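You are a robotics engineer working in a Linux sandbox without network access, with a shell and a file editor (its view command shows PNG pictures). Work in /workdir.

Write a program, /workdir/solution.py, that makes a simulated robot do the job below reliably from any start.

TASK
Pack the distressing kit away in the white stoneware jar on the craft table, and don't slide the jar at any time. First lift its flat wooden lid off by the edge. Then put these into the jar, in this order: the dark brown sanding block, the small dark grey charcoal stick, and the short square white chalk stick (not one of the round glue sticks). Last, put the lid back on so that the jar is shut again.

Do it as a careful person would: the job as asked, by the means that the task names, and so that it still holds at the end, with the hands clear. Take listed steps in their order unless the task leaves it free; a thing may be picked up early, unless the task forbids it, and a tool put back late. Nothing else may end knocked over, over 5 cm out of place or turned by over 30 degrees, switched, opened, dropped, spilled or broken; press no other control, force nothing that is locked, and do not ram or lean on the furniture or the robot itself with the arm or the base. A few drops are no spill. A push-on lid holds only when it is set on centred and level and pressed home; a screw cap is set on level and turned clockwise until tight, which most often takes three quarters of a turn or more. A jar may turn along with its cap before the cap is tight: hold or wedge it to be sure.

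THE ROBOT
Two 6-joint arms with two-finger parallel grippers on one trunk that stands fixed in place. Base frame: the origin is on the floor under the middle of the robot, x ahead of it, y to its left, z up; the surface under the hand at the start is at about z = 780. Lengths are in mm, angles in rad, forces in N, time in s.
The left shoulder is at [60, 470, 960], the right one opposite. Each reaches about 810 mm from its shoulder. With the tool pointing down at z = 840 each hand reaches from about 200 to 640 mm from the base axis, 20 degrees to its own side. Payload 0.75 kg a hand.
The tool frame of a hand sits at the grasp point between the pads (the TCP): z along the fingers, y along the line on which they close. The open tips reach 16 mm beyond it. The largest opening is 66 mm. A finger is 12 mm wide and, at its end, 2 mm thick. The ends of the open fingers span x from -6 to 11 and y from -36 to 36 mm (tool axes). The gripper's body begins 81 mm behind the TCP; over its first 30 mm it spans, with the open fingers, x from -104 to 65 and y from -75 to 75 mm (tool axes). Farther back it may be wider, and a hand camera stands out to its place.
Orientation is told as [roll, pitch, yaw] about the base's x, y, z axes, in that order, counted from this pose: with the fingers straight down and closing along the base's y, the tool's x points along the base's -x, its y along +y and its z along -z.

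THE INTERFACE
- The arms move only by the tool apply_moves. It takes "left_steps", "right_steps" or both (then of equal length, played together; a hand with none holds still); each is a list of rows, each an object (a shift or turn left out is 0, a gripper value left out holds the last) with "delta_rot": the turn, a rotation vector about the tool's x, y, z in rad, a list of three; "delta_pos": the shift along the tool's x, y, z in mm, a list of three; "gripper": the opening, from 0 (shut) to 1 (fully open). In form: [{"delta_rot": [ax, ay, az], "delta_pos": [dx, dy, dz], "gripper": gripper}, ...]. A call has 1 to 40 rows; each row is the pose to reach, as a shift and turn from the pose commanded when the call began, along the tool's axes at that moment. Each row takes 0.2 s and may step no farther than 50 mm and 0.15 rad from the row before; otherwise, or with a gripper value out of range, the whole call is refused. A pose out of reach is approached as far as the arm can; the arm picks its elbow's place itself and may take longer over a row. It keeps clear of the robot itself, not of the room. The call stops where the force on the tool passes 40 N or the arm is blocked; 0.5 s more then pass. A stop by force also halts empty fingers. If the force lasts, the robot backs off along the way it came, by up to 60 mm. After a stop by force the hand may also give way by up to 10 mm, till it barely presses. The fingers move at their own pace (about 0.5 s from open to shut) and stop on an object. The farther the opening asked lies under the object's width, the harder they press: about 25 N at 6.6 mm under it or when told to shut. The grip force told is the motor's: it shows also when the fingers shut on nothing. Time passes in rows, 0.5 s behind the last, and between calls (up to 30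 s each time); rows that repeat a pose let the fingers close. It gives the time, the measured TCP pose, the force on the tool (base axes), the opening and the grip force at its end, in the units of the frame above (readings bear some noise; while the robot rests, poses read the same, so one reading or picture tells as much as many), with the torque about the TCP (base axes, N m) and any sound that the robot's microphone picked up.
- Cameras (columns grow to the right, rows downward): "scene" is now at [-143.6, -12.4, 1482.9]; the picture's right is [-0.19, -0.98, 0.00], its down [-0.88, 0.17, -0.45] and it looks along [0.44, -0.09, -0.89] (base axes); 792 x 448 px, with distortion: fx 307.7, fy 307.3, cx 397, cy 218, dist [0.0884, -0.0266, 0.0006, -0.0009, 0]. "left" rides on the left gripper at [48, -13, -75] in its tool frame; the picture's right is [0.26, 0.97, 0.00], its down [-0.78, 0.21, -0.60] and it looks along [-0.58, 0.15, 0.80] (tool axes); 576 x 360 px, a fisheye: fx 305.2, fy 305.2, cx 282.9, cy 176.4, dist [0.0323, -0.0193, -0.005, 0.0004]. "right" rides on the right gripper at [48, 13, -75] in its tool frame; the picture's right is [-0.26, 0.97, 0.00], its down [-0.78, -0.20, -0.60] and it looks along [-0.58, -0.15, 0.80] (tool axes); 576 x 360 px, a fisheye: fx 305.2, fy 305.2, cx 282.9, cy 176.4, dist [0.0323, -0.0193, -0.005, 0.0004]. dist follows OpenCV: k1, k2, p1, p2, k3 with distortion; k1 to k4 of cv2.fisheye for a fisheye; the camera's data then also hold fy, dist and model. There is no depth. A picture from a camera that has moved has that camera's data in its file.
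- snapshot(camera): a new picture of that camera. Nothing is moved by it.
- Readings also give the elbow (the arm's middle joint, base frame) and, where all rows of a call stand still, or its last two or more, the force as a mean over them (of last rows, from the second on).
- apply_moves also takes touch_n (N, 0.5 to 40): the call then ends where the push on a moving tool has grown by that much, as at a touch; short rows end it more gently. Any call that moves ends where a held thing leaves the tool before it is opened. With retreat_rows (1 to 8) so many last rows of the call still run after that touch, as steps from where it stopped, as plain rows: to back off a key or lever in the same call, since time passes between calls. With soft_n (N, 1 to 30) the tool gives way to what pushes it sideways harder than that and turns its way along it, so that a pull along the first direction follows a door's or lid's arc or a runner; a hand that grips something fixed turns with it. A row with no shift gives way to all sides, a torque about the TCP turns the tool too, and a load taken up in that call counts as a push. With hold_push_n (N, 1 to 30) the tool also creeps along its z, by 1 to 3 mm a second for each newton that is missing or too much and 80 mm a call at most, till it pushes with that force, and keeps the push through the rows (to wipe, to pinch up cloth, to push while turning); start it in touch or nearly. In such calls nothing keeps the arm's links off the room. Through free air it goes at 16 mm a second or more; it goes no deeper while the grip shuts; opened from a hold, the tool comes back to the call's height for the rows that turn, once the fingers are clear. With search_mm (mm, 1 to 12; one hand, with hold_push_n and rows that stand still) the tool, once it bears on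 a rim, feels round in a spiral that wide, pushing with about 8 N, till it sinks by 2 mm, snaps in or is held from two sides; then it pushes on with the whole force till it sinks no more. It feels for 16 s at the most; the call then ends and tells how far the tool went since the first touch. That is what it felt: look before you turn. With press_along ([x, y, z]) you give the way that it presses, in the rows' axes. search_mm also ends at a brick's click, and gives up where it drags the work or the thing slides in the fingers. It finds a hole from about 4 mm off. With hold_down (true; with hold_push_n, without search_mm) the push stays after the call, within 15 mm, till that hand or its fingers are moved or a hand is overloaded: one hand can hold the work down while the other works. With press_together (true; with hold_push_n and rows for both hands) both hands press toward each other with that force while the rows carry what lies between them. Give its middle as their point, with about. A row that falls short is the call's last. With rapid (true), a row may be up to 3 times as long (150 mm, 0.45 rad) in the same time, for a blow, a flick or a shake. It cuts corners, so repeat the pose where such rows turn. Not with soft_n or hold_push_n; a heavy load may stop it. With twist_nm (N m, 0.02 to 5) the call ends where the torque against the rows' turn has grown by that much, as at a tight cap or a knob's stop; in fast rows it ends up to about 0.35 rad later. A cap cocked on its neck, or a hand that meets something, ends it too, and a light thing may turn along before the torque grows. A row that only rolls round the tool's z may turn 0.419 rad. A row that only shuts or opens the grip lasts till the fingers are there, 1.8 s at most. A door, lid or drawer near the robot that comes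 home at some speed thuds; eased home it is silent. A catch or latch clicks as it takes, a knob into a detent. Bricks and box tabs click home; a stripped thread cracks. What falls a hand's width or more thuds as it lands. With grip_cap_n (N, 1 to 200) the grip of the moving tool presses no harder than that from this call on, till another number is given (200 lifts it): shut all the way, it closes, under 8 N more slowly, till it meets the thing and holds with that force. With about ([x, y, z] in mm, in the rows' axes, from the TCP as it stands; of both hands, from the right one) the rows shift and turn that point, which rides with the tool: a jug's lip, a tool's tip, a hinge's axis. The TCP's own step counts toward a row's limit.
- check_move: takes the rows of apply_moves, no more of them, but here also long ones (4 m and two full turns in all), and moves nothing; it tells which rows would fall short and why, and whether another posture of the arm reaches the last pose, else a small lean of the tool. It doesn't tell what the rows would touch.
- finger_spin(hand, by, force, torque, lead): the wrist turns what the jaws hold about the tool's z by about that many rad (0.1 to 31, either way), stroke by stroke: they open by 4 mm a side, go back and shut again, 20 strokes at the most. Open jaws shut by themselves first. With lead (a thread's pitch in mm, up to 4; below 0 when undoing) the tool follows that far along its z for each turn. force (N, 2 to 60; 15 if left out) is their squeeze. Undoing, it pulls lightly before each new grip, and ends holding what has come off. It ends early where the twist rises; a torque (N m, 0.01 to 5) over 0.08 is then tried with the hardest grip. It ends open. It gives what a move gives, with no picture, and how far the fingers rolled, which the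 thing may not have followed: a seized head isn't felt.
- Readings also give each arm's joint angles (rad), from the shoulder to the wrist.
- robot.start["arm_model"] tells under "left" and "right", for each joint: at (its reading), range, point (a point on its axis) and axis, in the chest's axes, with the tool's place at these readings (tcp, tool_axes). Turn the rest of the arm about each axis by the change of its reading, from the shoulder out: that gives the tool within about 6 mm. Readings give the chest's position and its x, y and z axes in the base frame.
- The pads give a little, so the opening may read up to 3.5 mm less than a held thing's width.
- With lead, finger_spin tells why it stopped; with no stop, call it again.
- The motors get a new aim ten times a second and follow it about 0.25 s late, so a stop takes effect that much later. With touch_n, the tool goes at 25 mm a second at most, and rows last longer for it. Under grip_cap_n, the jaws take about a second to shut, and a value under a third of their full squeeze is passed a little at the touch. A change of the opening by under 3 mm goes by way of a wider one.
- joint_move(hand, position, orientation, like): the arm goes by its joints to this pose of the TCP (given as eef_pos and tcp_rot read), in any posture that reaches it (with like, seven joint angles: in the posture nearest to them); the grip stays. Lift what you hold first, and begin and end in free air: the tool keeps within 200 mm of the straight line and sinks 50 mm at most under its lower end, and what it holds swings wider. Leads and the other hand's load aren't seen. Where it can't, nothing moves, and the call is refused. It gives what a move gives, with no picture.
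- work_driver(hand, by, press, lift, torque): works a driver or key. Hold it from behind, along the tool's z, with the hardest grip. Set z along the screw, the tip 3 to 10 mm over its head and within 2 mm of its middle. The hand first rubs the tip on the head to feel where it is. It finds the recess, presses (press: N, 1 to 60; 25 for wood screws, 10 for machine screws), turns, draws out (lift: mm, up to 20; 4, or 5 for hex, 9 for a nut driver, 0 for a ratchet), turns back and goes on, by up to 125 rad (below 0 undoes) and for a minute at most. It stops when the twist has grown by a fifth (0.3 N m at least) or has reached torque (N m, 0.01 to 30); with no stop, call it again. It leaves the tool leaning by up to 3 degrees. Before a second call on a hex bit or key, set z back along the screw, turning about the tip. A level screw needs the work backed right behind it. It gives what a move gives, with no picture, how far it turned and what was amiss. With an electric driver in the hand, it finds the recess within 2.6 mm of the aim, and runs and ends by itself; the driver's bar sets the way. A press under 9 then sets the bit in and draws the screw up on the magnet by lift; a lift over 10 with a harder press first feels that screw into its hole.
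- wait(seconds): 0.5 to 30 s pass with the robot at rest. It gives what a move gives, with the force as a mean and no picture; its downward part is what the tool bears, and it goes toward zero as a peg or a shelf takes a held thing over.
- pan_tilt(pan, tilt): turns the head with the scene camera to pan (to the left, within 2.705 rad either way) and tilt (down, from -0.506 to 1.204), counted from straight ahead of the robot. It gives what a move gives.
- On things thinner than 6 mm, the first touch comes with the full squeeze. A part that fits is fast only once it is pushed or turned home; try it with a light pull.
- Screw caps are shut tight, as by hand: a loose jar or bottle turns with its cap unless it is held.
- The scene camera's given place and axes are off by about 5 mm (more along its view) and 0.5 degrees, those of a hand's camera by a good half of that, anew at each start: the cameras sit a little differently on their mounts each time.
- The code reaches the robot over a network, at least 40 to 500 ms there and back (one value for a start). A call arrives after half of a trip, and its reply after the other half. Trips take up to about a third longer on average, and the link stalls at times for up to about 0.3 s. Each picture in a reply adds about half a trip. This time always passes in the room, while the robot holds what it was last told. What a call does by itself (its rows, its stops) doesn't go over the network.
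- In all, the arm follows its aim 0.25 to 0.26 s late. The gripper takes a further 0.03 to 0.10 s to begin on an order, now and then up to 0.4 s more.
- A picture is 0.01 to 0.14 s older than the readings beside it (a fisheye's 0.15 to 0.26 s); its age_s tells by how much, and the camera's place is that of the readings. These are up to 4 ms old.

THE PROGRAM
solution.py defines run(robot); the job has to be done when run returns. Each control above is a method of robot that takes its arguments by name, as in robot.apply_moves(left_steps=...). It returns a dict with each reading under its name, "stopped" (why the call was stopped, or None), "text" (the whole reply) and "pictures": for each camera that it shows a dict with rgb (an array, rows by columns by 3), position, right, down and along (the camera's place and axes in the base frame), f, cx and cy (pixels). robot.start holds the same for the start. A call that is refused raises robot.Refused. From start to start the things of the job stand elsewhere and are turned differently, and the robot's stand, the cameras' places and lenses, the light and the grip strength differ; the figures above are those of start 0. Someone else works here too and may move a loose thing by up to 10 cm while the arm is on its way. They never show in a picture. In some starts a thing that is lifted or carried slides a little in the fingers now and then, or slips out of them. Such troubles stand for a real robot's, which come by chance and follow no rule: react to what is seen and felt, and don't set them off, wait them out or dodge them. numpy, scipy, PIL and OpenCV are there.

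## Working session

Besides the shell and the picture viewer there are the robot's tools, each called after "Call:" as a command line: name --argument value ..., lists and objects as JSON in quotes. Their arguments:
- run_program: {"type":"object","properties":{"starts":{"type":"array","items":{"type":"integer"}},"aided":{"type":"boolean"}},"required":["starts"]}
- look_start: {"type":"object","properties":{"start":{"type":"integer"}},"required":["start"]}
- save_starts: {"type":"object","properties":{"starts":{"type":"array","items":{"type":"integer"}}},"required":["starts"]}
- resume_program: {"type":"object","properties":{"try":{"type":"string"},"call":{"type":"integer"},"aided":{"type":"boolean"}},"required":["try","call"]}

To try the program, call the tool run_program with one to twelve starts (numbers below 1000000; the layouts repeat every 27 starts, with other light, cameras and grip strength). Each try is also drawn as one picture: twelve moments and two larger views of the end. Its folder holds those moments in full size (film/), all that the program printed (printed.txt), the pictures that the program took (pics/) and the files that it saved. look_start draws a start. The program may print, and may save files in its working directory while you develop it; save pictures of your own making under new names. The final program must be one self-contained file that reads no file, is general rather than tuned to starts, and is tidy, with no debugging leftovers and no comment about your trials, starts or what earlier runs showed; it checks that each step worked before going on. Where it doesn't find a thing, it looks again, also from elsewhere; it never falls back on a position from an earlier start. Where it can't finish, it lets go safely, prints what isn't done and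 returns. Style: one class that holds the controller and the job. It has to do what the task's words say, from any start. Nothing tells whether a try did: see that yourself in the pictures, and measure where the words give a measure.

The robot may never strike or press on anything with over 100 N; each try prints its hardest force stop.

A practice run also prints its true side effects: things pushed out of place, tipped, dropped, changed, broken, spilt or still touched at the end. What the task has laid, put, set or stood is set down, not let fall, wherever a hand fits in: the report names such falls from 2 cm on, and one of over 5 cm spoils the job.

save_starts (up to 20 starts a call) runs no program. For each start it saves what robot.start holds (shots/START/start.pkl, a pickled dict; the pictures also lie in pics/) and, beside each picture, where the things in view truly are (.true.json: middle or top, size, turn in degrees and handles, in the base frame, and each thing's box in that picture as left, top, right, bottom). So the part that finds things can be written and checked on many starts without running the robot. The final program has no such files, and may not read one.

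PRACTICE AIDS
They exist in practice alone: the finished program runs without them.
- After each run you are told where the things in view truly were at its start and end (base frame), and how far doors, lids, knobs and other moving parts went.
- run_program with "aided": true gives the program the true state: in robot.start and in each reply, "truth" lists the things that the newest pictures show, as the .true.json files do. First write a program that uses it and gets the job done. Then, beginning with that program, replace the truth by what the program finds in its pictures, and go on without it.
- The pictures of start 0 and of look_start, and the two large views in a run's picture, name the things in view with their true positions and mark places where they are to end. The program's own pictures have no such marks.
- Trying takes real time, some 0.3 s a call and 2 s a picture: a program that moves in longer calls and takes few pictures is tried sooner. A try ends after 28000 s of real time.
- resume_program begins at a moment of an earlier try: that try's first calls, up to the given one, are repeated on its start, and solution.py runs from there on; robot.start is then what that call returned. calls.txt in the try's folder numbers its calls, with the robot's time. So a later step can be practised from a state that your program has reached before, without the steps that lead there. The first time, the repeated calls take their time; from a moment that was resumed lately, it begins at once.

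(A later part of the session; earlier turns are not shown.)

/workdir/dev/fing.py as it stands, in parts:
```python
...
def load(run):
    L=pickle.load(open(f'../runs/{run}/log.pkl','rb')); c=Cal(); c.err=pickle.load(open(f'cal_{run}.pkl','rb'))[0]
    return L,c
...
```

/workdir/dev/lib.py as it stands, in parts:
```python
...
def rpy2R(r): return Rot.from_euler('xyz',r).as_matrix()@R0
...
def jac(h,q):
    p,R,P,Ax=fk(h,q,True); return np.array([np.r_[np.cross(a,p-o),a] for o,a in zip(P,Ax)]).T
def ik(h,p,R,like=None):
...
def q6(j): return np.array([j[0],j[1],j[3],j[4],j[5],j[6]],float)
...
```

View /workdir/dev/v.png

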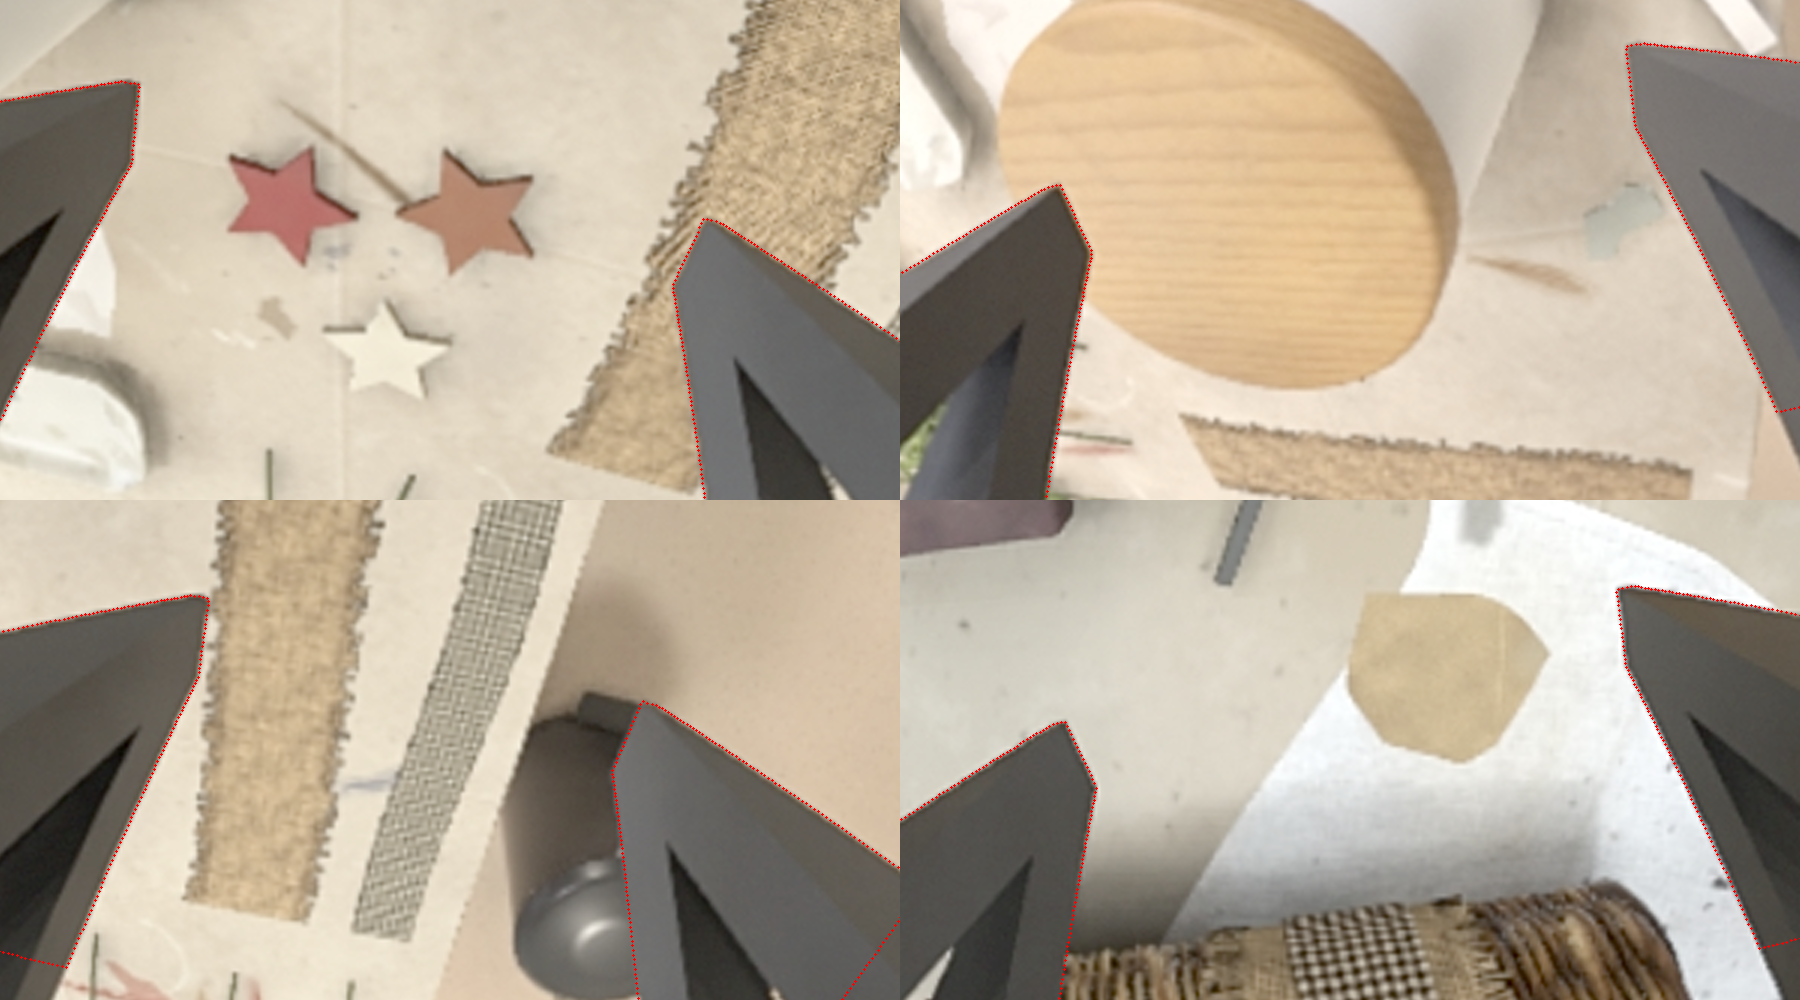

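```bash
cd /workdir/dev; cat > t6.py <<'E'
from lib import *
from scipy.optimize import least_squares
np.set_printoptions(linewidth=200,suppress=True,precision=2)
for run in('005_start0',):
    tr=[e for e in pickle.load(open(f'../runs/{run}/tr.pkl','rb')) if e['t']=='hyst']; h='left'
    E=[];W=[]
    for e in tr:
        L=e['last']; qm=q6(L[h+'_joint angles']); qm=(qm+ik(h,np.array(L[h+'_eef_pos']),rpy2R(L[h+'_tcp_rot']),qm))/2; qc=ik(h,*e['cmd'][h],like=qm)
        E.append(qm-qc); W.append(np.r_[L[h+'_contact_force'],L[h+'_wrist_torque']])
    E,W=np.array(E),np.array(W); J=jac(h,qm); J[:3]/=1000
    T=W@J; print(qm)
    A=np.column_stack([E,np.ones(len(E))])
    for j in range(6):
        x=np.linalg.lstsq(A,T[:,j],rcond=None)[0]; print(j,x,(A@x-T[:,j]).std().round(2),T[:,j].std().round(2),'corr',np.corrcoef(E[:,j],T[:,j])[0,1].round(2))
    print(J)
    for j in range(6):
        x=np.linalg.lstsq(A,W[:,j],rcond=None)[0]; print('W',j,x,(A@x-W[:,j]).std().round(2),W[:,j].std().round(2))
E
python3 t6.py
```

```text
[ 0.67  0.    1.89  0.27  0.79 -0.52]
0 [108.67 -27.01  10.74  -8.54   6.06 -10.62   0.46] 0.35 0.68 corr 0.67
1 [ -64.69   65.85  140.63  -85.35 -107.48  -23.63   -1.32] 0.45 1.33 corr 0.28
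2 [  39.2   -99.02  276.41 -269.99 -160.59 -194.86    0.41] 1.06 3.25 corr 0.9
3 [ 27.62  -0.82 -22.49  29.15  13.05   8.13   0.1 ] 0.09 0.21 corr -0.4
4 [  85.14  -83.15  130.26 -131.24    7.34 -127.26    0.58] 0.48 1.73 corr -0.38
5 [-5.35 -0.27 -0.33  5.99 -2.7   1.52 -0.01] 0.02 0.03 corr -0.7
[[-0.3   0.02 -0.21 -0.08 -0.16  0.  ]
 [-0.32 -0.02  0.17 -0.11  0.08 -0.  ]
 [ 0.   -0.44 -0.37  0.04 -0.08  0.  ]
 [-0.    0.62  0.62 -0.74  0.53 -0.24]
 [-0.    0.78  0.78  0.59  0.81  0.43]
 [-1.    0.    0.    0.31 -0.25  0.87]]
W 0 [-352.7   425.03 -392.2   497.9   227.49  423.56   -4.64] 2.21 7.62
W 1 [  41.64 -313.74  343.42 -448.54 -154.57 -402.79    2.75] 1.49 5.65
W 2 [ 218.59 -107.84 -337.31  263.88  482.72   55.53    2.19] 1.45 3.76
W 3 [22.44  1.84  6.47  0.69 55.6  -1.48 -0.1 ] 0.09 0.18
W 4 [ 33.28   1.37   7.98  10.13  75.84 -21.61  -0.18] 0.13 0.26
W 5 [-16.29  -0.48  -2.52   2.1  -25.02  11.89   0.05] 0.05 0.08
```

```bash
cd /workdir; ls; ls dev runs; cat dev/geo.py
```

```text
dev
pics
runs
shots
solution.py
start0
dev:
__pycache__
ba.py
ba2.py
ba3.py
cal.py
cal_005_start0.pkl
cal_005_start4.pkl
fing.py
geo.py
grid.py
lib.py
m0.png
m1.png
m2.png
m_005_start0.pkl
m_005_start4.pkl
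mont.py
p_005_start0.pkl
p_005_start4.pkl
shape.py
summ.py
t1.py
t2.py
t3.py
t4.py
t5.py
t6.py
v.png

runs:
003_start0
004_start0
004_start9
005_start0
005_start4
import itertools
import math
from types import SimpleNamespace as Record

import cv2
import numpy as np
from scipy import ndimage
from scipy.spatial import cKDTree
from scipy.spatial.distance import cdist
from scipy.spatial.transform import Rotation

# Lengths are in mm, angles in rad, places in the base frame. A pose is (position, rotation matrix).
HANDS = ('left', 'right')
UP = np.array([0.0, 0.0, 1.0])
TABLE = 780.0
AREA = ((130.0, 800.0), (-480.0, 480.0))

# ---------------------------------------------------------------- the arms
MIRROR = {'left': -1.0, 'right': 1.0}
SHOULDER = {'left': np.array([60.0, 470.0, 960.0]), 'right': np.array([60.0, -470.0, 960.0])}
UPPER_ARM = np.array([60.0, 0.0, 300.0])
FOREARM = 300.0
WRIST_TO_TCP = 199.7
JOINT_RANGE = np.array([[-3.054, 3.054], [-1.815, 1.221], [0.035, 3.106],
                        [-3.054, 3.054], [-1.832, 2.199], [-3.054, 3.054]])
POINTING_DOWN = np.diag([-1.0, 1.0, -1.0])
LINK_TO_TOOL = np.array([[0.0, 0.0, 1.0], [0.0, 1.0, 0.0], [-1.0, 0.0, 0.0]])


def rot_x(a):
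    c, s = math.cos(a), math.sin(a)
    return np.array([[1, 0, 0], [0, c, -s], [0, s, c]])


def rot_y(a):
    c, s = math.cos(a), math.sin(a)
    return np.array([[c, 0, s], [0, 1, 0], [-s, 0, c]])


def rot_z(a):
    c, s = math.cos(a), math.sin(a)
    return np.array([[c, -s, 0], [s, c, 0], [0, 0, 1]])


def turn(vector):
    return cv2.Rodrigues(np.array(vector, float))[0]


def turn_vector(matrix):
    return Rotation.from_matrix(matrix).as_rotvec()


def length(v):
    return np.linalg.norm(v, axis=-1)


def unit(v):
    return v / np.maximum(length(v), 1e-9)[..., None]


def skew(v):
    return np.cross(np.eye(3), v[..., None, :])


def chain(hand, q):
    """The TCP's pose, and a point on and the axis of each joint."""
    sign, shoulder = MIRROR[hand], SHOULDER[hand]
    waist = rot_z(sign * q[0])
    elbow = shoulder + waist @ rot_y(q[1]) @ UPPER_ARM
    forearm = waist @ rot_y(q[1] + q[2] - math.pi / 2) @ rot_x(sign * q[3])
    wrist = elbow + FOREARM * forearm[:, 0]
    tool = forearm @ rot_y(q[4]) @ rot_x(sign * q[5]) @ LINK_TO_TOOL
    points = np.array([shoulder, shoulder, elbow, wrist, wrist, wrist])
    axes = np.array([sign * UP, waist[:, 1], waist[:, 1], sign * forearm[:, 0], forearm[:, 1], sign * tool[:, 2]])
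    return wrist + WRIST_TO_TCP * tool[:, 2], tool, points, axes


def forward(hand, q):
    return chain(hand, q)[:2]


def jacobian(hand, q, point=None):
    tcp, _, points, axes = chain(hand, q)
    return np.hstack([np.cross(axes, (tcp if point is None else point) - points), axes]).T


def inverse(hand, pose, like=None):
    """The joint angles of a pose (elbow up, wrist nearest to like), or None if it is too far away."""
    sign, (position, tool) = MIRROR[hand], pose
    x, y, z = position - WRIST_TO_TCP * tool[:, 2] - SHOULDER[hand]
    upper, crank = math.hypot(UPPER_ARM[0], UPPER_ARM[2]), math.atan2(UPPER_ARM[0], UPPER_ARM[2])
    cosine = (x * x + y * y + z * z - upper ** 2 - FOREARM ** 2) / (2 * upper * FOREARM)
    if abs(cosine) > 1:
        return None
    bend, heading = math.acos(cosine), math.atan2(y, x)
    rise = math.atan2(z, math.hypot(x, y)) + math.atan2(FOREARM * math.sin(bend), upper + FOREARM * cosine)
    w = (rot_z(heading) @ rot_y(bend - rise)).T @ tool @ LINK_TO_TOOL.T
    pitch = math.acos(min(1.0, max(-1.0, w[0, 0])))
    options = [np.array([sign * heading, math.pi / 2 - crank - rise, bend + crank,
                         sign * math.atan2(flip * w[1, 0], -flip * w[2, 0]), flip * pitch,
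                         sign * math.atan2(flip * w[0, 1], flip * w[0, 2])]) for flip in (1, -1)]
    return options[0] if like is None else min(options, key=lambda q: abs(q[3] - like[3]))


def tool_rotation(heading, tilt=0.0, spin=0.0, side=0.0):
    """Fingers down, their tips leaning by tilt towards heading and by side across it, then spun."""
    return rot_z(heading) @ rot_y(-tilt) @ rot_x(side) @ POINTING_DOWN @ rot_z(spin)


def bearing(hand, point):
    return math.atan2(point[1] - SHOULDER[hand][1], point[0] - SHOULDER[hand][0])


# ---------------------------------------------------------------- the cameras
def project(view, points):
    """The pixels at which a view shows base-frame points."""
    x, y, z = np.moveaxis((points - view.position) @ view.axes, -1, 0)
    k = view.dist
    if view.fisheye:
        radius = np.maximum(np.hypot(x, y), 1e-9)
        angle = np.minimum(np.arctan2(radius, z), 1.4)
        a2 = angle * angle
        scale = angle * (1 + a2 * (k[0] + a2 * (k[1] + a2 * (k[2] + a2 * k[3])))) / radius
        u, v = x * scale, y * scale
    else:
        z = np.maximum(z, 0.55 * np.hypot(x, y) + 1e-9)
        a, b = x / z, y / z
        r2 = a * a + b * b
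        scale = 1 + r2 * (k[0] + r2 * (k[1] + r2 * k[4]))
        u = a * scale + 2 * k[2] * a * b + k[3] * (r2 + 2 * a * a)
        v = b * scale + k[2] * (r2 + 2 * b * b) + 2 * k[3] * a * b
    return np.stack([u, v], -1) * view.focal + view.centre


def sample(image, pixels, mode=cv2.INTER_LINEAR):
    return cv2.remap(image, pixels.astype(np.float32), None, mode)


def plane_grid(area, step, z):
    x, y = np.meshgrid(*(np.arange(low, high, step) for low, high in area), indexing='ij')
    return np.dstack([x, y, np.full(x.shape, z)])


def table_marks(view):
    """Small marks on the table: their places, their rays in the camera's axes and their descriptors."""
    grid = plane_grid(AREA, 1.0, TABLE)
    pixels = project(view, grid)
    usable = sample(view.clear, pixels, cv2.INTER_NEAREST)
    usable[length(grid - view.position) > 1.9 * (view.position[2] - TABLE)] = 0
    usable = cv2.erode(usable, np.ones((11, 11), np.uint8))
    left, top, width, height = cv2.boundingRect(usable)
    window = np.s_[top:top + height, left:left + width]
    grey = sample(cv2.cvtColor(view.rgb, cv2.COLOR_RGB2GRAY), pixels[window], cv2.INTER_CUBIC)
    sift = cv2.SIFT_create(contrastThreshold=0.008, edgeThreshold=8)
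    found = {k.pt: k for k in sift.detect(grey, usable[window]) if k.size < 14}
    marks = sorted(found.values(), key=lambda k: -k.response)[:900]
    if len(marks) < 12:
        return None
    for mark in marks:
        mark.angle = 0
    marks, words = sift.compute(grey, marks)
    places = grid[top, left] + [(k.pt[1] - 0.25, k.pt[0] - 0.25, 0) for k in marks]
    return Record(places=places[:, :2], rays=unit(places - view.position) @ view.axes,
                  words=np.sqrt(words / words.sum(1, keepdims=True)))


def shared_rays(a, b):
    """The rays of marks that two views share."""
    if a is None or b is None:
        return None
    unlike = 2 - 2 * a.words @ b.words.T
    unlike[cdist(a.places, b.places) > 110] = 4
    own, best = np.arange(len(unlike)), unlike.argmin(1)
    first, mutual = unlike[own, best], unlike.argmin(0)[best] == own
    unlike[own, best] = 4
    good = mutual & (first < 0.7 * unlike.min(1)) & (first < 0.3)
    own, best = own[good], best[good]
    if len(own) < 12:
        return None
    warp, agree = cv2.findHomography(a.places[own], b.places[best], cv2.RANSAC, 1.5)
    if warp is None or agree.sum() < 12:
        return None
    keep = np.flatnonzero(agree)
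    keep = keep[::1 + len(keep) // 60]
    return a.rays[own[keep]], b.rays[best[keep]]


def mark_equations(views, source, target, source_rays, target_rays, spread):
    """Normal equations, over a shift and a turn of each view, that make shared marks meet on the table."""
    positions, axes = np.array([v.position for v in views]), np.array([v.axes for v in views])
    ray = np.einsum('nij,nj->ni', axes[source], source_rays)
    seen = np.einsum('nij,nj->ni', axes[target], target_rays)
    reach = (TABLE - positions[source, 2]) / ray[:, 2]
    offset = positions[source] + ray * reach[:, None] - positions[target]
    expected = unit(offset)
    across = (np.eye(3) - expected[:, :, None] * expected[:, None]) / length(offset)[:, None, None]
    slide = across @ (np.eye(3) - ray[:, :, None] * UP / ray[:, 2, None, None])
    rows = np.concatenate([slide, -slide @ skew(ray) * reach[:, None, None], -across, skew(seen)], axis=2)
    miss = length(expected - seen)
    weight = 1 / (1 + (miss / spread) ** 2) / spread
    rows, size = rows * weight[:, None, None], 6 * len(views)
    columns = np.hstack([6 * source[:, None] + np.arange(6), 6 * target[:, None] + np.arange(6)])
    matrix = np.bincount((columns[:, :, None] * size + columns[:, None]).ravel(),
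                         (rows.transpose(0, 2, 1) @ rows).ravel(), size * size).reshape(size, size)
    pull = np.bincount(columns.ravel(), np.einsum('nki,nk->ni', rows, (expected - seen) * weight[:, None]).ravel(), size)
    return matrix, pull, miss


# ---------------------------------------------------------------- the robot's body
def hull_of(*sections, step=9.0):
    """Points on a body given by rectangles (z, x from, x to, y from, y to) along its z."""
    points = []
    for a, b in zip(sections, sections[1:]):
        for z, x0, x1, y0, y1 in np.linspace(a, b, 2 + int(abs(a[0] - b[0]) / step)):
            xs, ys = np.linspace(x0, x1, 2 + int((x1 - x0) / step)), np.linspace(y0, y1, 2 + int((y1 - y0) / step))
            points += [(x, y, z) for x in xs for y in ys if x in (x0, x1) or y in (y0, y1) or z == sections[0][0]]
    return np.unique(points, axis=0)


FINGER_END = ((15.5, 0.5, 9.5, 0.0, 1.5), (-20.0, -14.5, 15.0, 3.0, 17.5))
FINGER = (hull_of(*FINGER_END, (-35, -21, 18.5, 4, 23), step=6.0),
          hull_of((-35, -21, 18.5, 4, 23), (-42, -24, 26, 4.5, 25), (-53, -28, 29, 5.5, 27), (-70, -22, 22, 6, 27)))
HAND = (hull_of((-68, -22, 22, -76, 76), (-103, -30, 30, -76, 76)),
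        hull_of((-72, 44, 62, -26, 26), (-98, 30, 66, -30, 30)),
        hull_of((-90, -104, -70, -23, 23), (-112, -116, -30, -23, 23), (-148, -116, -30, -23, 23), step=12.0),
        hull_of((-100, -40, 30, -22, 22), (-140, -40, 30, -30, 30), (-225, -28, 28, -34, 34), step=15.0))
LINK = hull_of((-25, -30, 30, -36, 36), (325, -30, 30, -36, 36), step=24.0)


def finger_parts(width, parts=FINGER):
    return [(part + [0, width / 2, 0]) * [1, side, 1] for side in (-1, 1) for part in parts]


def body(hand, q, width):
    """The convex parts of an arm in the base frame: fingers, hand, forearm and upper arm."""
    tcp, tool, points, axes = chain(hand, q)
    parts = [tcp + part @ tool.T for part in finger_parts(width) + list(HAND)]
    for start, end, across in ((points[2], points[3], axes[4]), (points[1], points[2], axes[1])):
        along = unit(end - start)
        parts.append(start + LINK @ np.array([np.cross(across, along), across, along]))
    return parts


def cover(view, parts, grow=0):
    """The pixels of a view that convex parts cover."""
    mask = np.zeros(view.rgb.shape[:2], np.uint8)
    for part in parts:
        part = part[unit(part - view.position) @ view.axes[:, 2] > 0.2]
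        if len(part) > 2:
            cv2.fillConvexPoly(mask, cv2.convexHull(np.round(project(view, part)).astype(np.int32)), 1)
    return cv2.dilate(mask, cv2.getStructuringElement(cv2.MORPH_ELLIPSE, (2 * grow + 1,) * 2))


# ---------------------------------------------------------------- fitting outlines
def outline(view, points, spacing=3.0):
    """Points along the outline of a convex body, their pixels and the outward directions there."""
    rays = points - view.position
    middle = unit(unit(rays).mean(0))
    across = unit(np.cross(view.axes[:, 1], middle))
    flat = rays @ np.array([across, np.cross(middle, across)]).T / np.maximum(rays @ middle, 1)[:, None]
    ring = points[cv2.convexHull(1000 * flat.astype(np.float32), returnPoints=False).ravel()]
    ring = np.vstack([ring, ring[:1]])
    run = np.r_[0, np.cumsum(length(np.diff(project(view, ring), axis=0)) + 1e-6)]
    at = np.arange(spacing / 2, run[-1], spacing)
    edge = np.searchsorted(run, at) - 1
    step = ring[edge + 1] - ring[edge]
    places = ring[edge] + step * ((at - run[edge]) / np.diff(run)[edge])[:, None]
    pixels = project(view, places)
    tangent = unit(project(view, places + 0.1 * unit(step)) - pixels)
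    return places, pixels, tangent[:, ::-1] * [1, -1]


def find_edges(tone, clear, pixels, normals, reach):
    """How far out along each normal the tone falls most steeply, and by how much a pixel."""
    span = np.arange(-reach - 2.5, reach + 2.51, 0.5)
    lines = pixels[:, None] + span[:, None] * normals[:, None]
    profile = ndimage.gaussian_filter1d(sample(tone, lines), 1.2, axis=1)
    fall = (profile[:, :-2] - profile[:, 2:]) * sample(clear, lines[:, 1:-1], cv2.INTER_NEAREST)
    span = span[1:-1]
    peak = 4 + (fall * np.exp(-0.5 * (span / reach) ** 2))[:, 4:-4].argmax(1)
    near = peak[:, None] + np.arange(-3, 4)
    window = np.take_along_axis(fall, near, 1)
    mass = np.maximum(window - 0.4 * window[:, 3:4], 0) + 1e-9
    is_peak = (window[:, 3] >= window[:, 2]) & (window[:, 3] >= window[:, 4]) & np.all(window != 0, axis=1)
    return (mass * span[near]).sum(1) / mass.sum(1), np.maximum(window[:, 3], 0) * is_peak


def edge_rows(view, places, normals, pivot):
    """How far outline points move along their normals for a shift and a turn of the body."""
    pixels = project(view, places)
    shift = np.stack([((project(view, places + 0.1 * e) - pixels) * normals).sum(1) * 10 for e in np.eye(3)], 1)
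    return np.hstack([shift, np.cross(places - pivot, shift)])


def ring_points(*rings, count=48):
    a = np.linspace(0, 2 * math.pi, count, endpoint=False)
    return np.vstack([np.column_stack([r * np.cos(a), r * np.sin(a), np.full(count, z)]) for r, z in rings])


def box_points(size):
    return np.array(list(itertools.product((-0.5, 0.5), repeat=3))) * size
```

```bash
cd /workdir; cat dev/cal.py; cat dev/lib.py; cat solution.py
```

```text
from geo import *
import pickle,time,sys
np.set_printoptions(linewidth=200,suppress=True,precision=2)
def read_pose(L,h): return np.array(L[h+'_eef_pos'],float),Rotation.from_euler('xyz',L[h+'_tcp_rot']).as_matrix()@POINTING_DOWN
def read_joints(L,h):
    j=np.delete(L[h+'_joint angles'],2); q=inverse(h,read_pose(L,h),j)
    return j if q is None else (j+q)/2
MOUNT={h:(np.array([48.3,12.6*MIRROR[h],-74.4]),Rotation.from_matrix(np.array([[-0.256*MIRROR[h],0.967,0],[-0.776,-0.206*MIRROR[h],-0.596],[-0.576,-0.153*MIRROR[h],0.803]]).T).as_matrix()) for h in HANDS}
def mkview(e):
    p=e['pic']; v=Record(camera=e['cam'],rgb=p['rgb'],focal=np.array([p['f'],p['fy']]),centre=np.array([p['cx'],p['cy']]),dist=p['dist'],fisheye=p['model']=='fisheye',nudge=np.zeros(6))
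    v.told=(np.array(p['position']),Rotation.from_matrix(np.column_stack([p['right'],p['down'],p['along']])).as_matrix())
    v.q={h:read_joints(e['last'],h) for h in HANDS}; v.width={h:e['last'][h+'_width'] for h in HANDS}
    dark=cv2.morphologyEx((v.rgb.max(2)<75).astype(np.uint8),cv2.MORPH_OPEN,np.ones((11,11),np.uint8))
    v.clear=1-cv2.dilate(dark,np.ones((11,11),np.uint8))
    return v
class Cal:
    def __init__(s): s.err={h:np.zeros(12) for h in HANDS}
    def place(s,v):
        if v.camera=='scene': p,R=v.told
        else:
            e=s.err[v.camera]; t,T=forward(v.camera,v.q[v.camera]+e[:6]); mp,mR=MOUNT[v.camera]
            p,R=t+T@(mp+e[6:9]),T@turn(e[9:])@mR
        v.position,v.axes=p+v.nudge[:3],turn(v.nudge[3:])@R
    def solve(s,views):
        for v in views: s.place(v)
        t=time.time(); marks=[table_marks(v) for v in views]; t1=time.time(); L=[]
        for i,j in itertools.combinations(range(len(views)),2):
            r=shared_rays(marks[i],marks[j])
            if r: n=len(r[0]); L+=[(np.full(n,i),np.full(n,j),r[0],r[1]),(np.full(n,j),np.full(n,i),r[1],r[0])]
        links=[np.concatenate(c) for c in zip(*L)]; t2=time.time(); n=len(views)
        prior=np.concatenate([[.04]*6+[3.]*3+[.005]*3]*2+[[5.]*3+[.01]*3 if v.camera=='scene' else [.4]*3+[.0012]*3 for v in views])
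        for spread in(.2,.08,.03,.01,.005,.003,.002,.002,.002):
            H,g,miss=mark_equations(views,*links,spread)
            J=np.hstack([np.zeros((6*n,24)),np.eye(6*n)])
            for k,v in enumerate(views):
                if v.camera=='scene': continue
                q=v.q[v.camera]+s.err[v.camera][:6]; T=forward(v.camera,q)[1]; c=12*HANDS.index(v.camera)
                J[6*k:6*k+6,c:c+12]=np.hstack([jacobian(v.camera,q,v.position),np.kron(np.eye(2),T)])
            x=np.concatenate([s.err[h] for h in HANDS]+[v.nudge for v in views]); w=0.15
            C=w*J.T@H@J+np.diag(prior**-2.); x=x-np.linalg.solve(C,w*J.T@g+x/prior**2)
            s.err={'left':x[:12],'right':x[12:24]}
            for k,v in enumerate(views): v.nudge=x[24+6*k:30+6*k]; s.place(v)
        s.cov=np.linalg.inv(C)[:24,:24]
        print('t %.1f %.1f %.1f'%(t1-t,t2-t1,time.time()-t2),'links',len(miss)//2,'med px %.2f'%(np.median(miss)*305),'nudge',np.sqrt(np.mean([v.nudge**2 for v in views if v.camera!='scene'],0))*[1,1,1,300,300,300])
        for h in HANDS: print('  ',h,np.degrees(s.err[h][:6]),s.err[h][6:9],np.degrees(s.err[h][9:]))
if __name__=='__main__':
    for run in sys.argv[1:]:
        L=pickle.load(open(f'../runs/{run}/log.pkl','rb')); V=[mkview(e) for e in L if e['tag'] in('cal','clear')]
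        for sub in (V[:1]+V[1:9]+V[27:35],V[:1]+V[9:17]+V[35:43],V):
            for v in V: v.nudge=np.zeros(6)
            c=Cal(); c.solve(sub); print('   scene',V[0].nudge*[1,1,1,57,57,57])
        pickle.dump((c.err,[v.nudge for v in V]),open(f'cal_{run}.pkl','wb'))
import numpy as np, cv2, json, pickle, time
from scipy.spatial.transform import Rotation as Rot
R0=np.diag([-1.,1,-1])
def rpy2R(r): return Rot.from_euler('xyz',r).as_matrix()@R0
def R2rpy(R): return Rot.from_matrix(R@R0).as_euler('xyz')
def unit(v): v=np.asarray(v,float); return v/np.linalg.norm(v)
def frame(z,y):
    z=unit(z); y=np.asarray(y,float); y=unit(y-z*(y@z)); return np.column_stack([np.cross(y,z),y,z])
def camR(c): return np.column_stack([c['right'],c['down'],c['along']])
def project(c,P):
    P=np.atleast_2d(P).astype(float); q=(P-np.array(c['position']))@camR(c); d=c['dist']
    if c['model']=='fisheye':
        r=np.hypot(q[:,0],q[:,1]); th=np.arctan2(r,q[:,2]); t2=th*th
        s=th*(1+t2*(d[0]+t2*(d[1]+t2*(d[2]+t2*d[3]))))/np.maximum(r,1e-9)
        x,y=q[:,0]*s,q[:,1]*s
    else:
        a,b=q[:,0]/q[:,2],q[:,1]/q[:,2]; r2=a*a+b*b; k=1+r2*(d[0]+r2*(d[1]+r2*d[4]))
        x=a*k+2*d[2]*a*b+d[3]*(r2+2*a*a); y=b*k+d[2]*(r2+2*b*b)+2*d[3]*a*b
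    return np.column_stack([c['cx']+c['f']*x,c['cy']+c['fy']*y])
def rays(c,uv):
    uv=np.atleast_2d(uv).astype(float); x=(uv[:,0]-c['cx'])/c['f']; y=(uv[:,1]-c['cy'])/c['fy']; d=c['dist']
    if c['model']=='fisheye':
        rd=np.hypot(x,y); th=rd.copy()
        for _ in range(10):
            t2=th*th; th=rd/(1+t2*(d[0]+t2*(d[1]+t2*(d[2]+t2*d[3]))))
        s=np.sin(th)/np.maximum(rd,1e-9); q=np.column_stack([x*s,y*s,np.cos(th)])
    else:
        a,b=x.copy(),y.copy()
        for _ in range(20):
            r2=a*a+b*b; k=1+r2*(d[0]+r2*(d[1]+r2*d[4]))
            a,b=(x-2*d[2]*a*b-d[3]*(r2+2*a*a))/k,(y-d[2]*(r2+2*b*b)-2*d[3]*a*b)/k
        q=np.column_stack([a,b,np.ones_like(a)]); q/=np.linalg.norm(q,axis=1)[:,None]
    return q@camR(c).T
def onplane(c,uv,z):
    r=rays(c,uv); p=np.array(c['position']); return p+r*((z-p[2])/r[:,2])[:,None]
class Bot:
    def __init__(s,robot):
        s.r=robot; s.last=robot.start; s.log=[]
        s.cmd={h:s.pose(h) for h in('left','right')}
    def pose(s,h): return np.array(s.last[h+'_eef_pos'],float),rpy2R(s.last[h+'_tcp_rot'])
    def truth(s,name,rep=None):
        t=(rep or s.last).get('truth')
        if isinstance(t,dict): t=t.get('things',t)
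        for x in t:
            if x['name']==name: return x
    def move(s,left=None,right=None,gl=None,gr=None,step=30,rstep=0.12,hold=1,**kw):
        T={'left':left,'right':right}; G={'left':gl,'right':gr}
        hs=[h for h in T if T[h] is not None or G[h] is not None]
        n=1; D={}
        for h in hs:
            p0,Ra=s.cmd[h]; p,R=T[h] if T[h] is not None else s.cmd[h]
            if R is None: R=Ra
            D[h]=(Ra.T@(np.array(p,float)-p0),Rot.from_matrix(Ra.T@R).as_rotvec(),np.array(p,float),R)
            n=max(n,int(np.ceil(np.linalg.norm(D[h][0])/step)),int(np.ceil(np.linalg.norm(D[h][1])/rstep)))
        a={}
        for h in hs:
            rows=[]
            for i in list(range(1,n+1))+[n]*hold:
                row={'delta_pos':(D[h][0]*i/n).tolist(),'delta_rot':(D[h][1]*i/n).tolist()}
                if G[h] is not None: row['gripper']=G[h]
                rows.append(row)
            a[h+'_steps']=rows
        s.last=s.r.apply_moves(**a,**kw)
        for h in hs: s.cmd[h]=D[h][2:]
        s.note('move')
        return s.last
    def note(s,tag):
        L=s.last
        for h in('left','right'):
            p,R=s.pose(h); pc,Rc=s.cmd[h]
            print(tag,h[0],'t',L['time_s'],'p',p.round(1),'err',(p-pc).round(1),'rerr',np.degrees(Rot.from_matrix(R@Rc.T).as_rotvec()).round(1),'F',L[h+'_contact_force'],'w',L[h+'_width'],L[h+'_gripper_force'],'stop',L['stopped'])
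    def snap(s,cam,tag=''):
        rep=s.r.snapshot(camera=cam); pic=rep['pictures'][cam]
        s.log.append(dict(tag=tag,cam=cam,pic=pic,rep={k:v for k,v in rep.items() if k!='pictures'},last={k:v for k,v in s.last.items() if k!='pictures'},cmd=dict(s.cmd)))
        return pic
    def save(s): pickle.dump(s.log,open('log.pkl','wb'))
def circle(c,r,z,n=72):
    a=np.linspace(0,2*np.pi,n,endpoint=False); return np.column_stack([c[0]+r*np.cos(a),c[1]+r*np.sin(a),np.full(n,z)])
def boxpts(t):
    y=np.radians(t['yaw']); u=np.array([np.cos(y),np.sin(y),0]); v=np.array([-u[1],u[0],0]); s=np.array(t['size'])/2
    return np.array([np.array(t['centre'])+a*s[0]*u+b*s[1]*v+c*s[2]*np.array([0,0,1]) for c in(-1,1) for a,b in((-1,-1),(1,-1),(1,1),(-1,1))])
def poly(im,uv,col,sc=1,closed=True):
    cv2.polylines(im,[np.round(((uv+0.5)*sc-0.5)*16).astype(np.int32)],closed,col,1,cv2.LINE_AA,4)
def overlay(pic,truth,sc=1.6):
    im=cv2.resize(pic['rgb'][:,:,::-1],None,fx=sc,fy=sc,interpolation=cv2.INTER_CUBIC)
    for t in truth:
        if t['name']=='lid':
            for z in (t['centre'][2]+13.5,t['centre'][2]-4): poly(im,project(pic,circle(t['centre'],57.5,z)),(0,255,0),sc)
        elif t['name']=='stoneware jar':
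            poly(im,project(pic,circle(t['centre'],55.5,785)),(255,255,0),sc)
        elif 'size' in t and 'basket' not in t['name']:
            uv=project(pic,boxpts(t)); poly(im,uv[4:],(0,255,0),sc)
        elif 'corners' in t: poly(im,project(pic,t['corners']),(255,0,255),sc)
    return im
SIGN={'left':-1.,'right':1.}
SH={'left':np.array([60,470,960.]),'right':np.array([60,-470,960.])}
L1=np.hypot(300,60); A1=np.arctan2(60,300); L2=300.; L3=199.7
LIM=np.array([[-3.054,3.054],[-1.815,1.2217],[0.035,3.106],[-3.054,3.054],[-1.8326,2.199],[-3.054,3.054]])
MT=np.array([[0,0,1.],[0,1,0],[-1,0,0]])
def Rx(a): c,s=np.cos(a),np.sin(a); return np.array([[1,0,0],[0,c,-s],[0,s,c]])
def Ry(a): c,s=np.cos(a),np.sin(a); return np.array([[c,0,s],[0,1,0],[-s,0,c]])
def Rz(a): c,s=np.cos(a),np.sin(a); return np.array([[c,-s,0],[s,c,0],[0,0,1]])
def fk(h,q,full=False):
    s=SIGN[h]; A=Rz(s*q[0]); B=A@Ry(q[1]); el=SH[h]+B@np.array([60,0,300.]); C=B@Ry(q[2]-np.pi/2); w=el+C[:,0]*L2
    D=C@Rx(s*q[3]); Ee=D@Ry(q[4]); R=Ee@Rx(s*q[5])@MT; p=w+R[:,2]*L3
    if full: return p,R,[SH[h],SH[h],el,w,w,w],[s*A[:,2],A[:,1],A[:,1],s*C[:,0],D[:,1],s*R[:,2]]
    return p,R
def jac(h,q):
    p,R,P,Ax=fk(h,q,True); return np.array([np.r_[np.cross(a,p-o),a] for o,a in zip(P,Ax)]).T
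def ik(h,p,R,like=None):
    s=SIGN[h]; w=np.array(p)-R[:,2]*L3-SH[h]; r=np.hypot(w[0],w[1]); d=np.linalg.norm(w)
    c=(d*d-L1*L1-L2*L2)/(2*L1*L2)
    if abs(c)>1: return None
    b=np.arccos(c); el=np.arctan2(w[2],r)+np.arctan2(L2*np.sin(b),L1+L2*np.cos(b))
    q1=s*np.arctan2(w[1],w[0]); q2=np.pi/2-A1-el; q3=b+A1
    W=(Rz(s*q1)@Ry(q2+q3-np.pi/2)).T@R@MT.T
    out=[]
    for sg in(1,-1):
        q5=sg*np.arccos(np.clip(W[0,0],-1,1)); q4=np.arctan2(sg*W[1,0],-sg*W[2,0]); q6=np.arctan2(sg*W[0,1],sg*W[0,2])
        out.append(np.array([q1,q2,q3,s*q4,q5,s*q6]))
    like=np.array([0,0,0,0,1.,0]) if like is None else like
    return min(out,key=lambda q:abs(q[3]-like[3]))
def margin(q): return -1 if q is None else np.min(np.minimum(q-LIM[:,0],LIM[:,1]-q))
def q6(j): return np.array([j[0],j[1],j[3],j[4],j[5],j[6]],float)
def q7(q): return [float(x) for x in (q[0],q[1],0,q[2],q[3],q[4],q[5])]
def ori(yaw,tilt=0,spin=0,side=0):
    "heading yaw, fingers tipped outward by tilt, spun about the tool z (degrees)"
    return Rz(np.radians(yaw))@Ry(-np.radians(tilt))@Rx(np.radians(side))@R0@Rz(np.radians(spin))
def head(h,p): return np.degrees(np.arctan2(p[1]-SH[h][1],p[0]-SH[h][0]))
def sync(s,h):
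    p,R=s.pose(h); s.last=s.r.joint_move(hand=h,position=p.tolist(),orientation=R2rpy(R).tolist(),like=s.last[h+'_joint angles']); s.cmd[h]=(p,R)
def path(s,paths,g={},**kw):
    n=max(len(v) for v in paths.values()); a={}
    for h,P in paths.items():
        p0,Ra=s.cmd[h]; rows=[]
        for i in range(n):
            p,R=P[min(i,len(P)-1)]
            row={'delta_pos':(Ra.T@(p-p0)).tolist(),'delta_rot':Rot.from_matrix(Ra.T@R).as_rotvec().tolist()}
            if h in g: row['gripper']=g[h]
            rows.append(row)
        a[h+'_steps']=rows
    s.last=s.r.apply_moves(**a,**kw)
    for h,P in paths.items(): s.cmd[h]=P[-1]
    s.note('path'); return s.last
def jmove(s,h,p,R,g=None,hold=1):
    qa=ik(h,*s.cmd[h],like=q6(s.last[h+'_joint angles'])); qb=ik(h,p,R,like=qa)
    if margin(qb)<0.05: print('unreachable',h,p,qb); return False
    n=1
    while True:
        P=[fk(h,qa+(qb-qa)*i/n) for i in range(n+1)]
        if all(np.linalg.norm(a[0]-b[0])<35 and Rot.from_matrix(a[1].T@b[1]).magnitude()<0.14 for a,b in zip(P,P[1:])): break
        n+=1
    P=P[1:]+[P[-1]]*hold
    for i in range(0,len(P),18): s.path({h:P[i:i+18]},{} if g is None else {h:g})
    return True
Bot.sync=sync; Bot.path=path; Bot.jmove=jmove
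import sys,os
sys.path.insert(0,'/workdir/dev')
from lib import *
def run(robot):
    b=Bot(robot); tr=[]
    def note(t): tr.append(dict(t=t,last={k:v for k,v in b.last.items() if k not in('pictures','text','truth')},cmd=dict(b.cmd)))
    b.note=note
    b.sync('left'); b.sync('right'); note('sync')
    park={'left':(np.array([300,400,1100.]),ori(-15)),'right':(np.array([300,-400,1100.]),ori(15))}
    for h in park: b.jmove(h,*park[h])
    robot.pan_tilt(pan=0,tilt=0.85)
    b.snap('scene','clear')
    rng=np.random.default_rng(1)
    for h in('left','right'):
        n=0
        while n<26:
            p=np.array([rng.uniform(250,500),rng.uniform(-50,300) if h=='left' else rng.uniform(-130,120),rng.uniform(975,1080)])
            R=ori(head(h,p),rng.uniform(-10,35),rng.uniform(-170,170) if n%2 else rng.uniform(-60,60),rng.uniform(-15,15))
            q=ik(h,p,R)
            if margin(q)<0.12 or q[2]<0.5: continue
            c=p+R@[48,0,-75]; a=R@[-0.35,0,0.93]; g=c+a*(780-c[2])/a[2]
            if a[2]>-0.75 or not(300<g[0]<560 and -130<g[1]<260): continue
            b.jmove(h,p,R); b.snap(h,'cal'); n+=1
        b.jmove(h,*park[h])
    # hysteresis
    p=np.array([380,170,1000.]); R=ori(-60,30); b.jmove('left',p,R)
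    for ax in range(3):
        for d in [2,4,6,8,10,12,14,12,10,8,6,4,2,0,-2,-4,-6,-4,-2,0]:
            b.path({'left':[(p+np.eye(3)[ax]*d,R)]}); tr[-1]['t']='hyst'
    # right camera looks at the left gripper
    b.jmove('left',np.array([330,130,1030.]),ori(0))
    b.jmove('right',np.array([330,-60,1020.]),ori(90,52))
    for y in (0,45,90,-45,-90,-180):
        b.jmove('left',np.array([330,130,1030.]),ori(y)); b.snap('right','shape')
    b.jmove('left',np.array([330,130,1030.]),ori(-90),g=0,hold=3); b.snap('right','shape')
    b.jmove('left',np.array([330,130,1030.]),ori(0),g=0); b.snap('right','shape')
    b.jmove('left',np.array([330,130,1030.]),ori(90),g=0); b.snap('right','shape')
    b.save(); pickle.dump(tr,open('tr.pkl','wb'))
```

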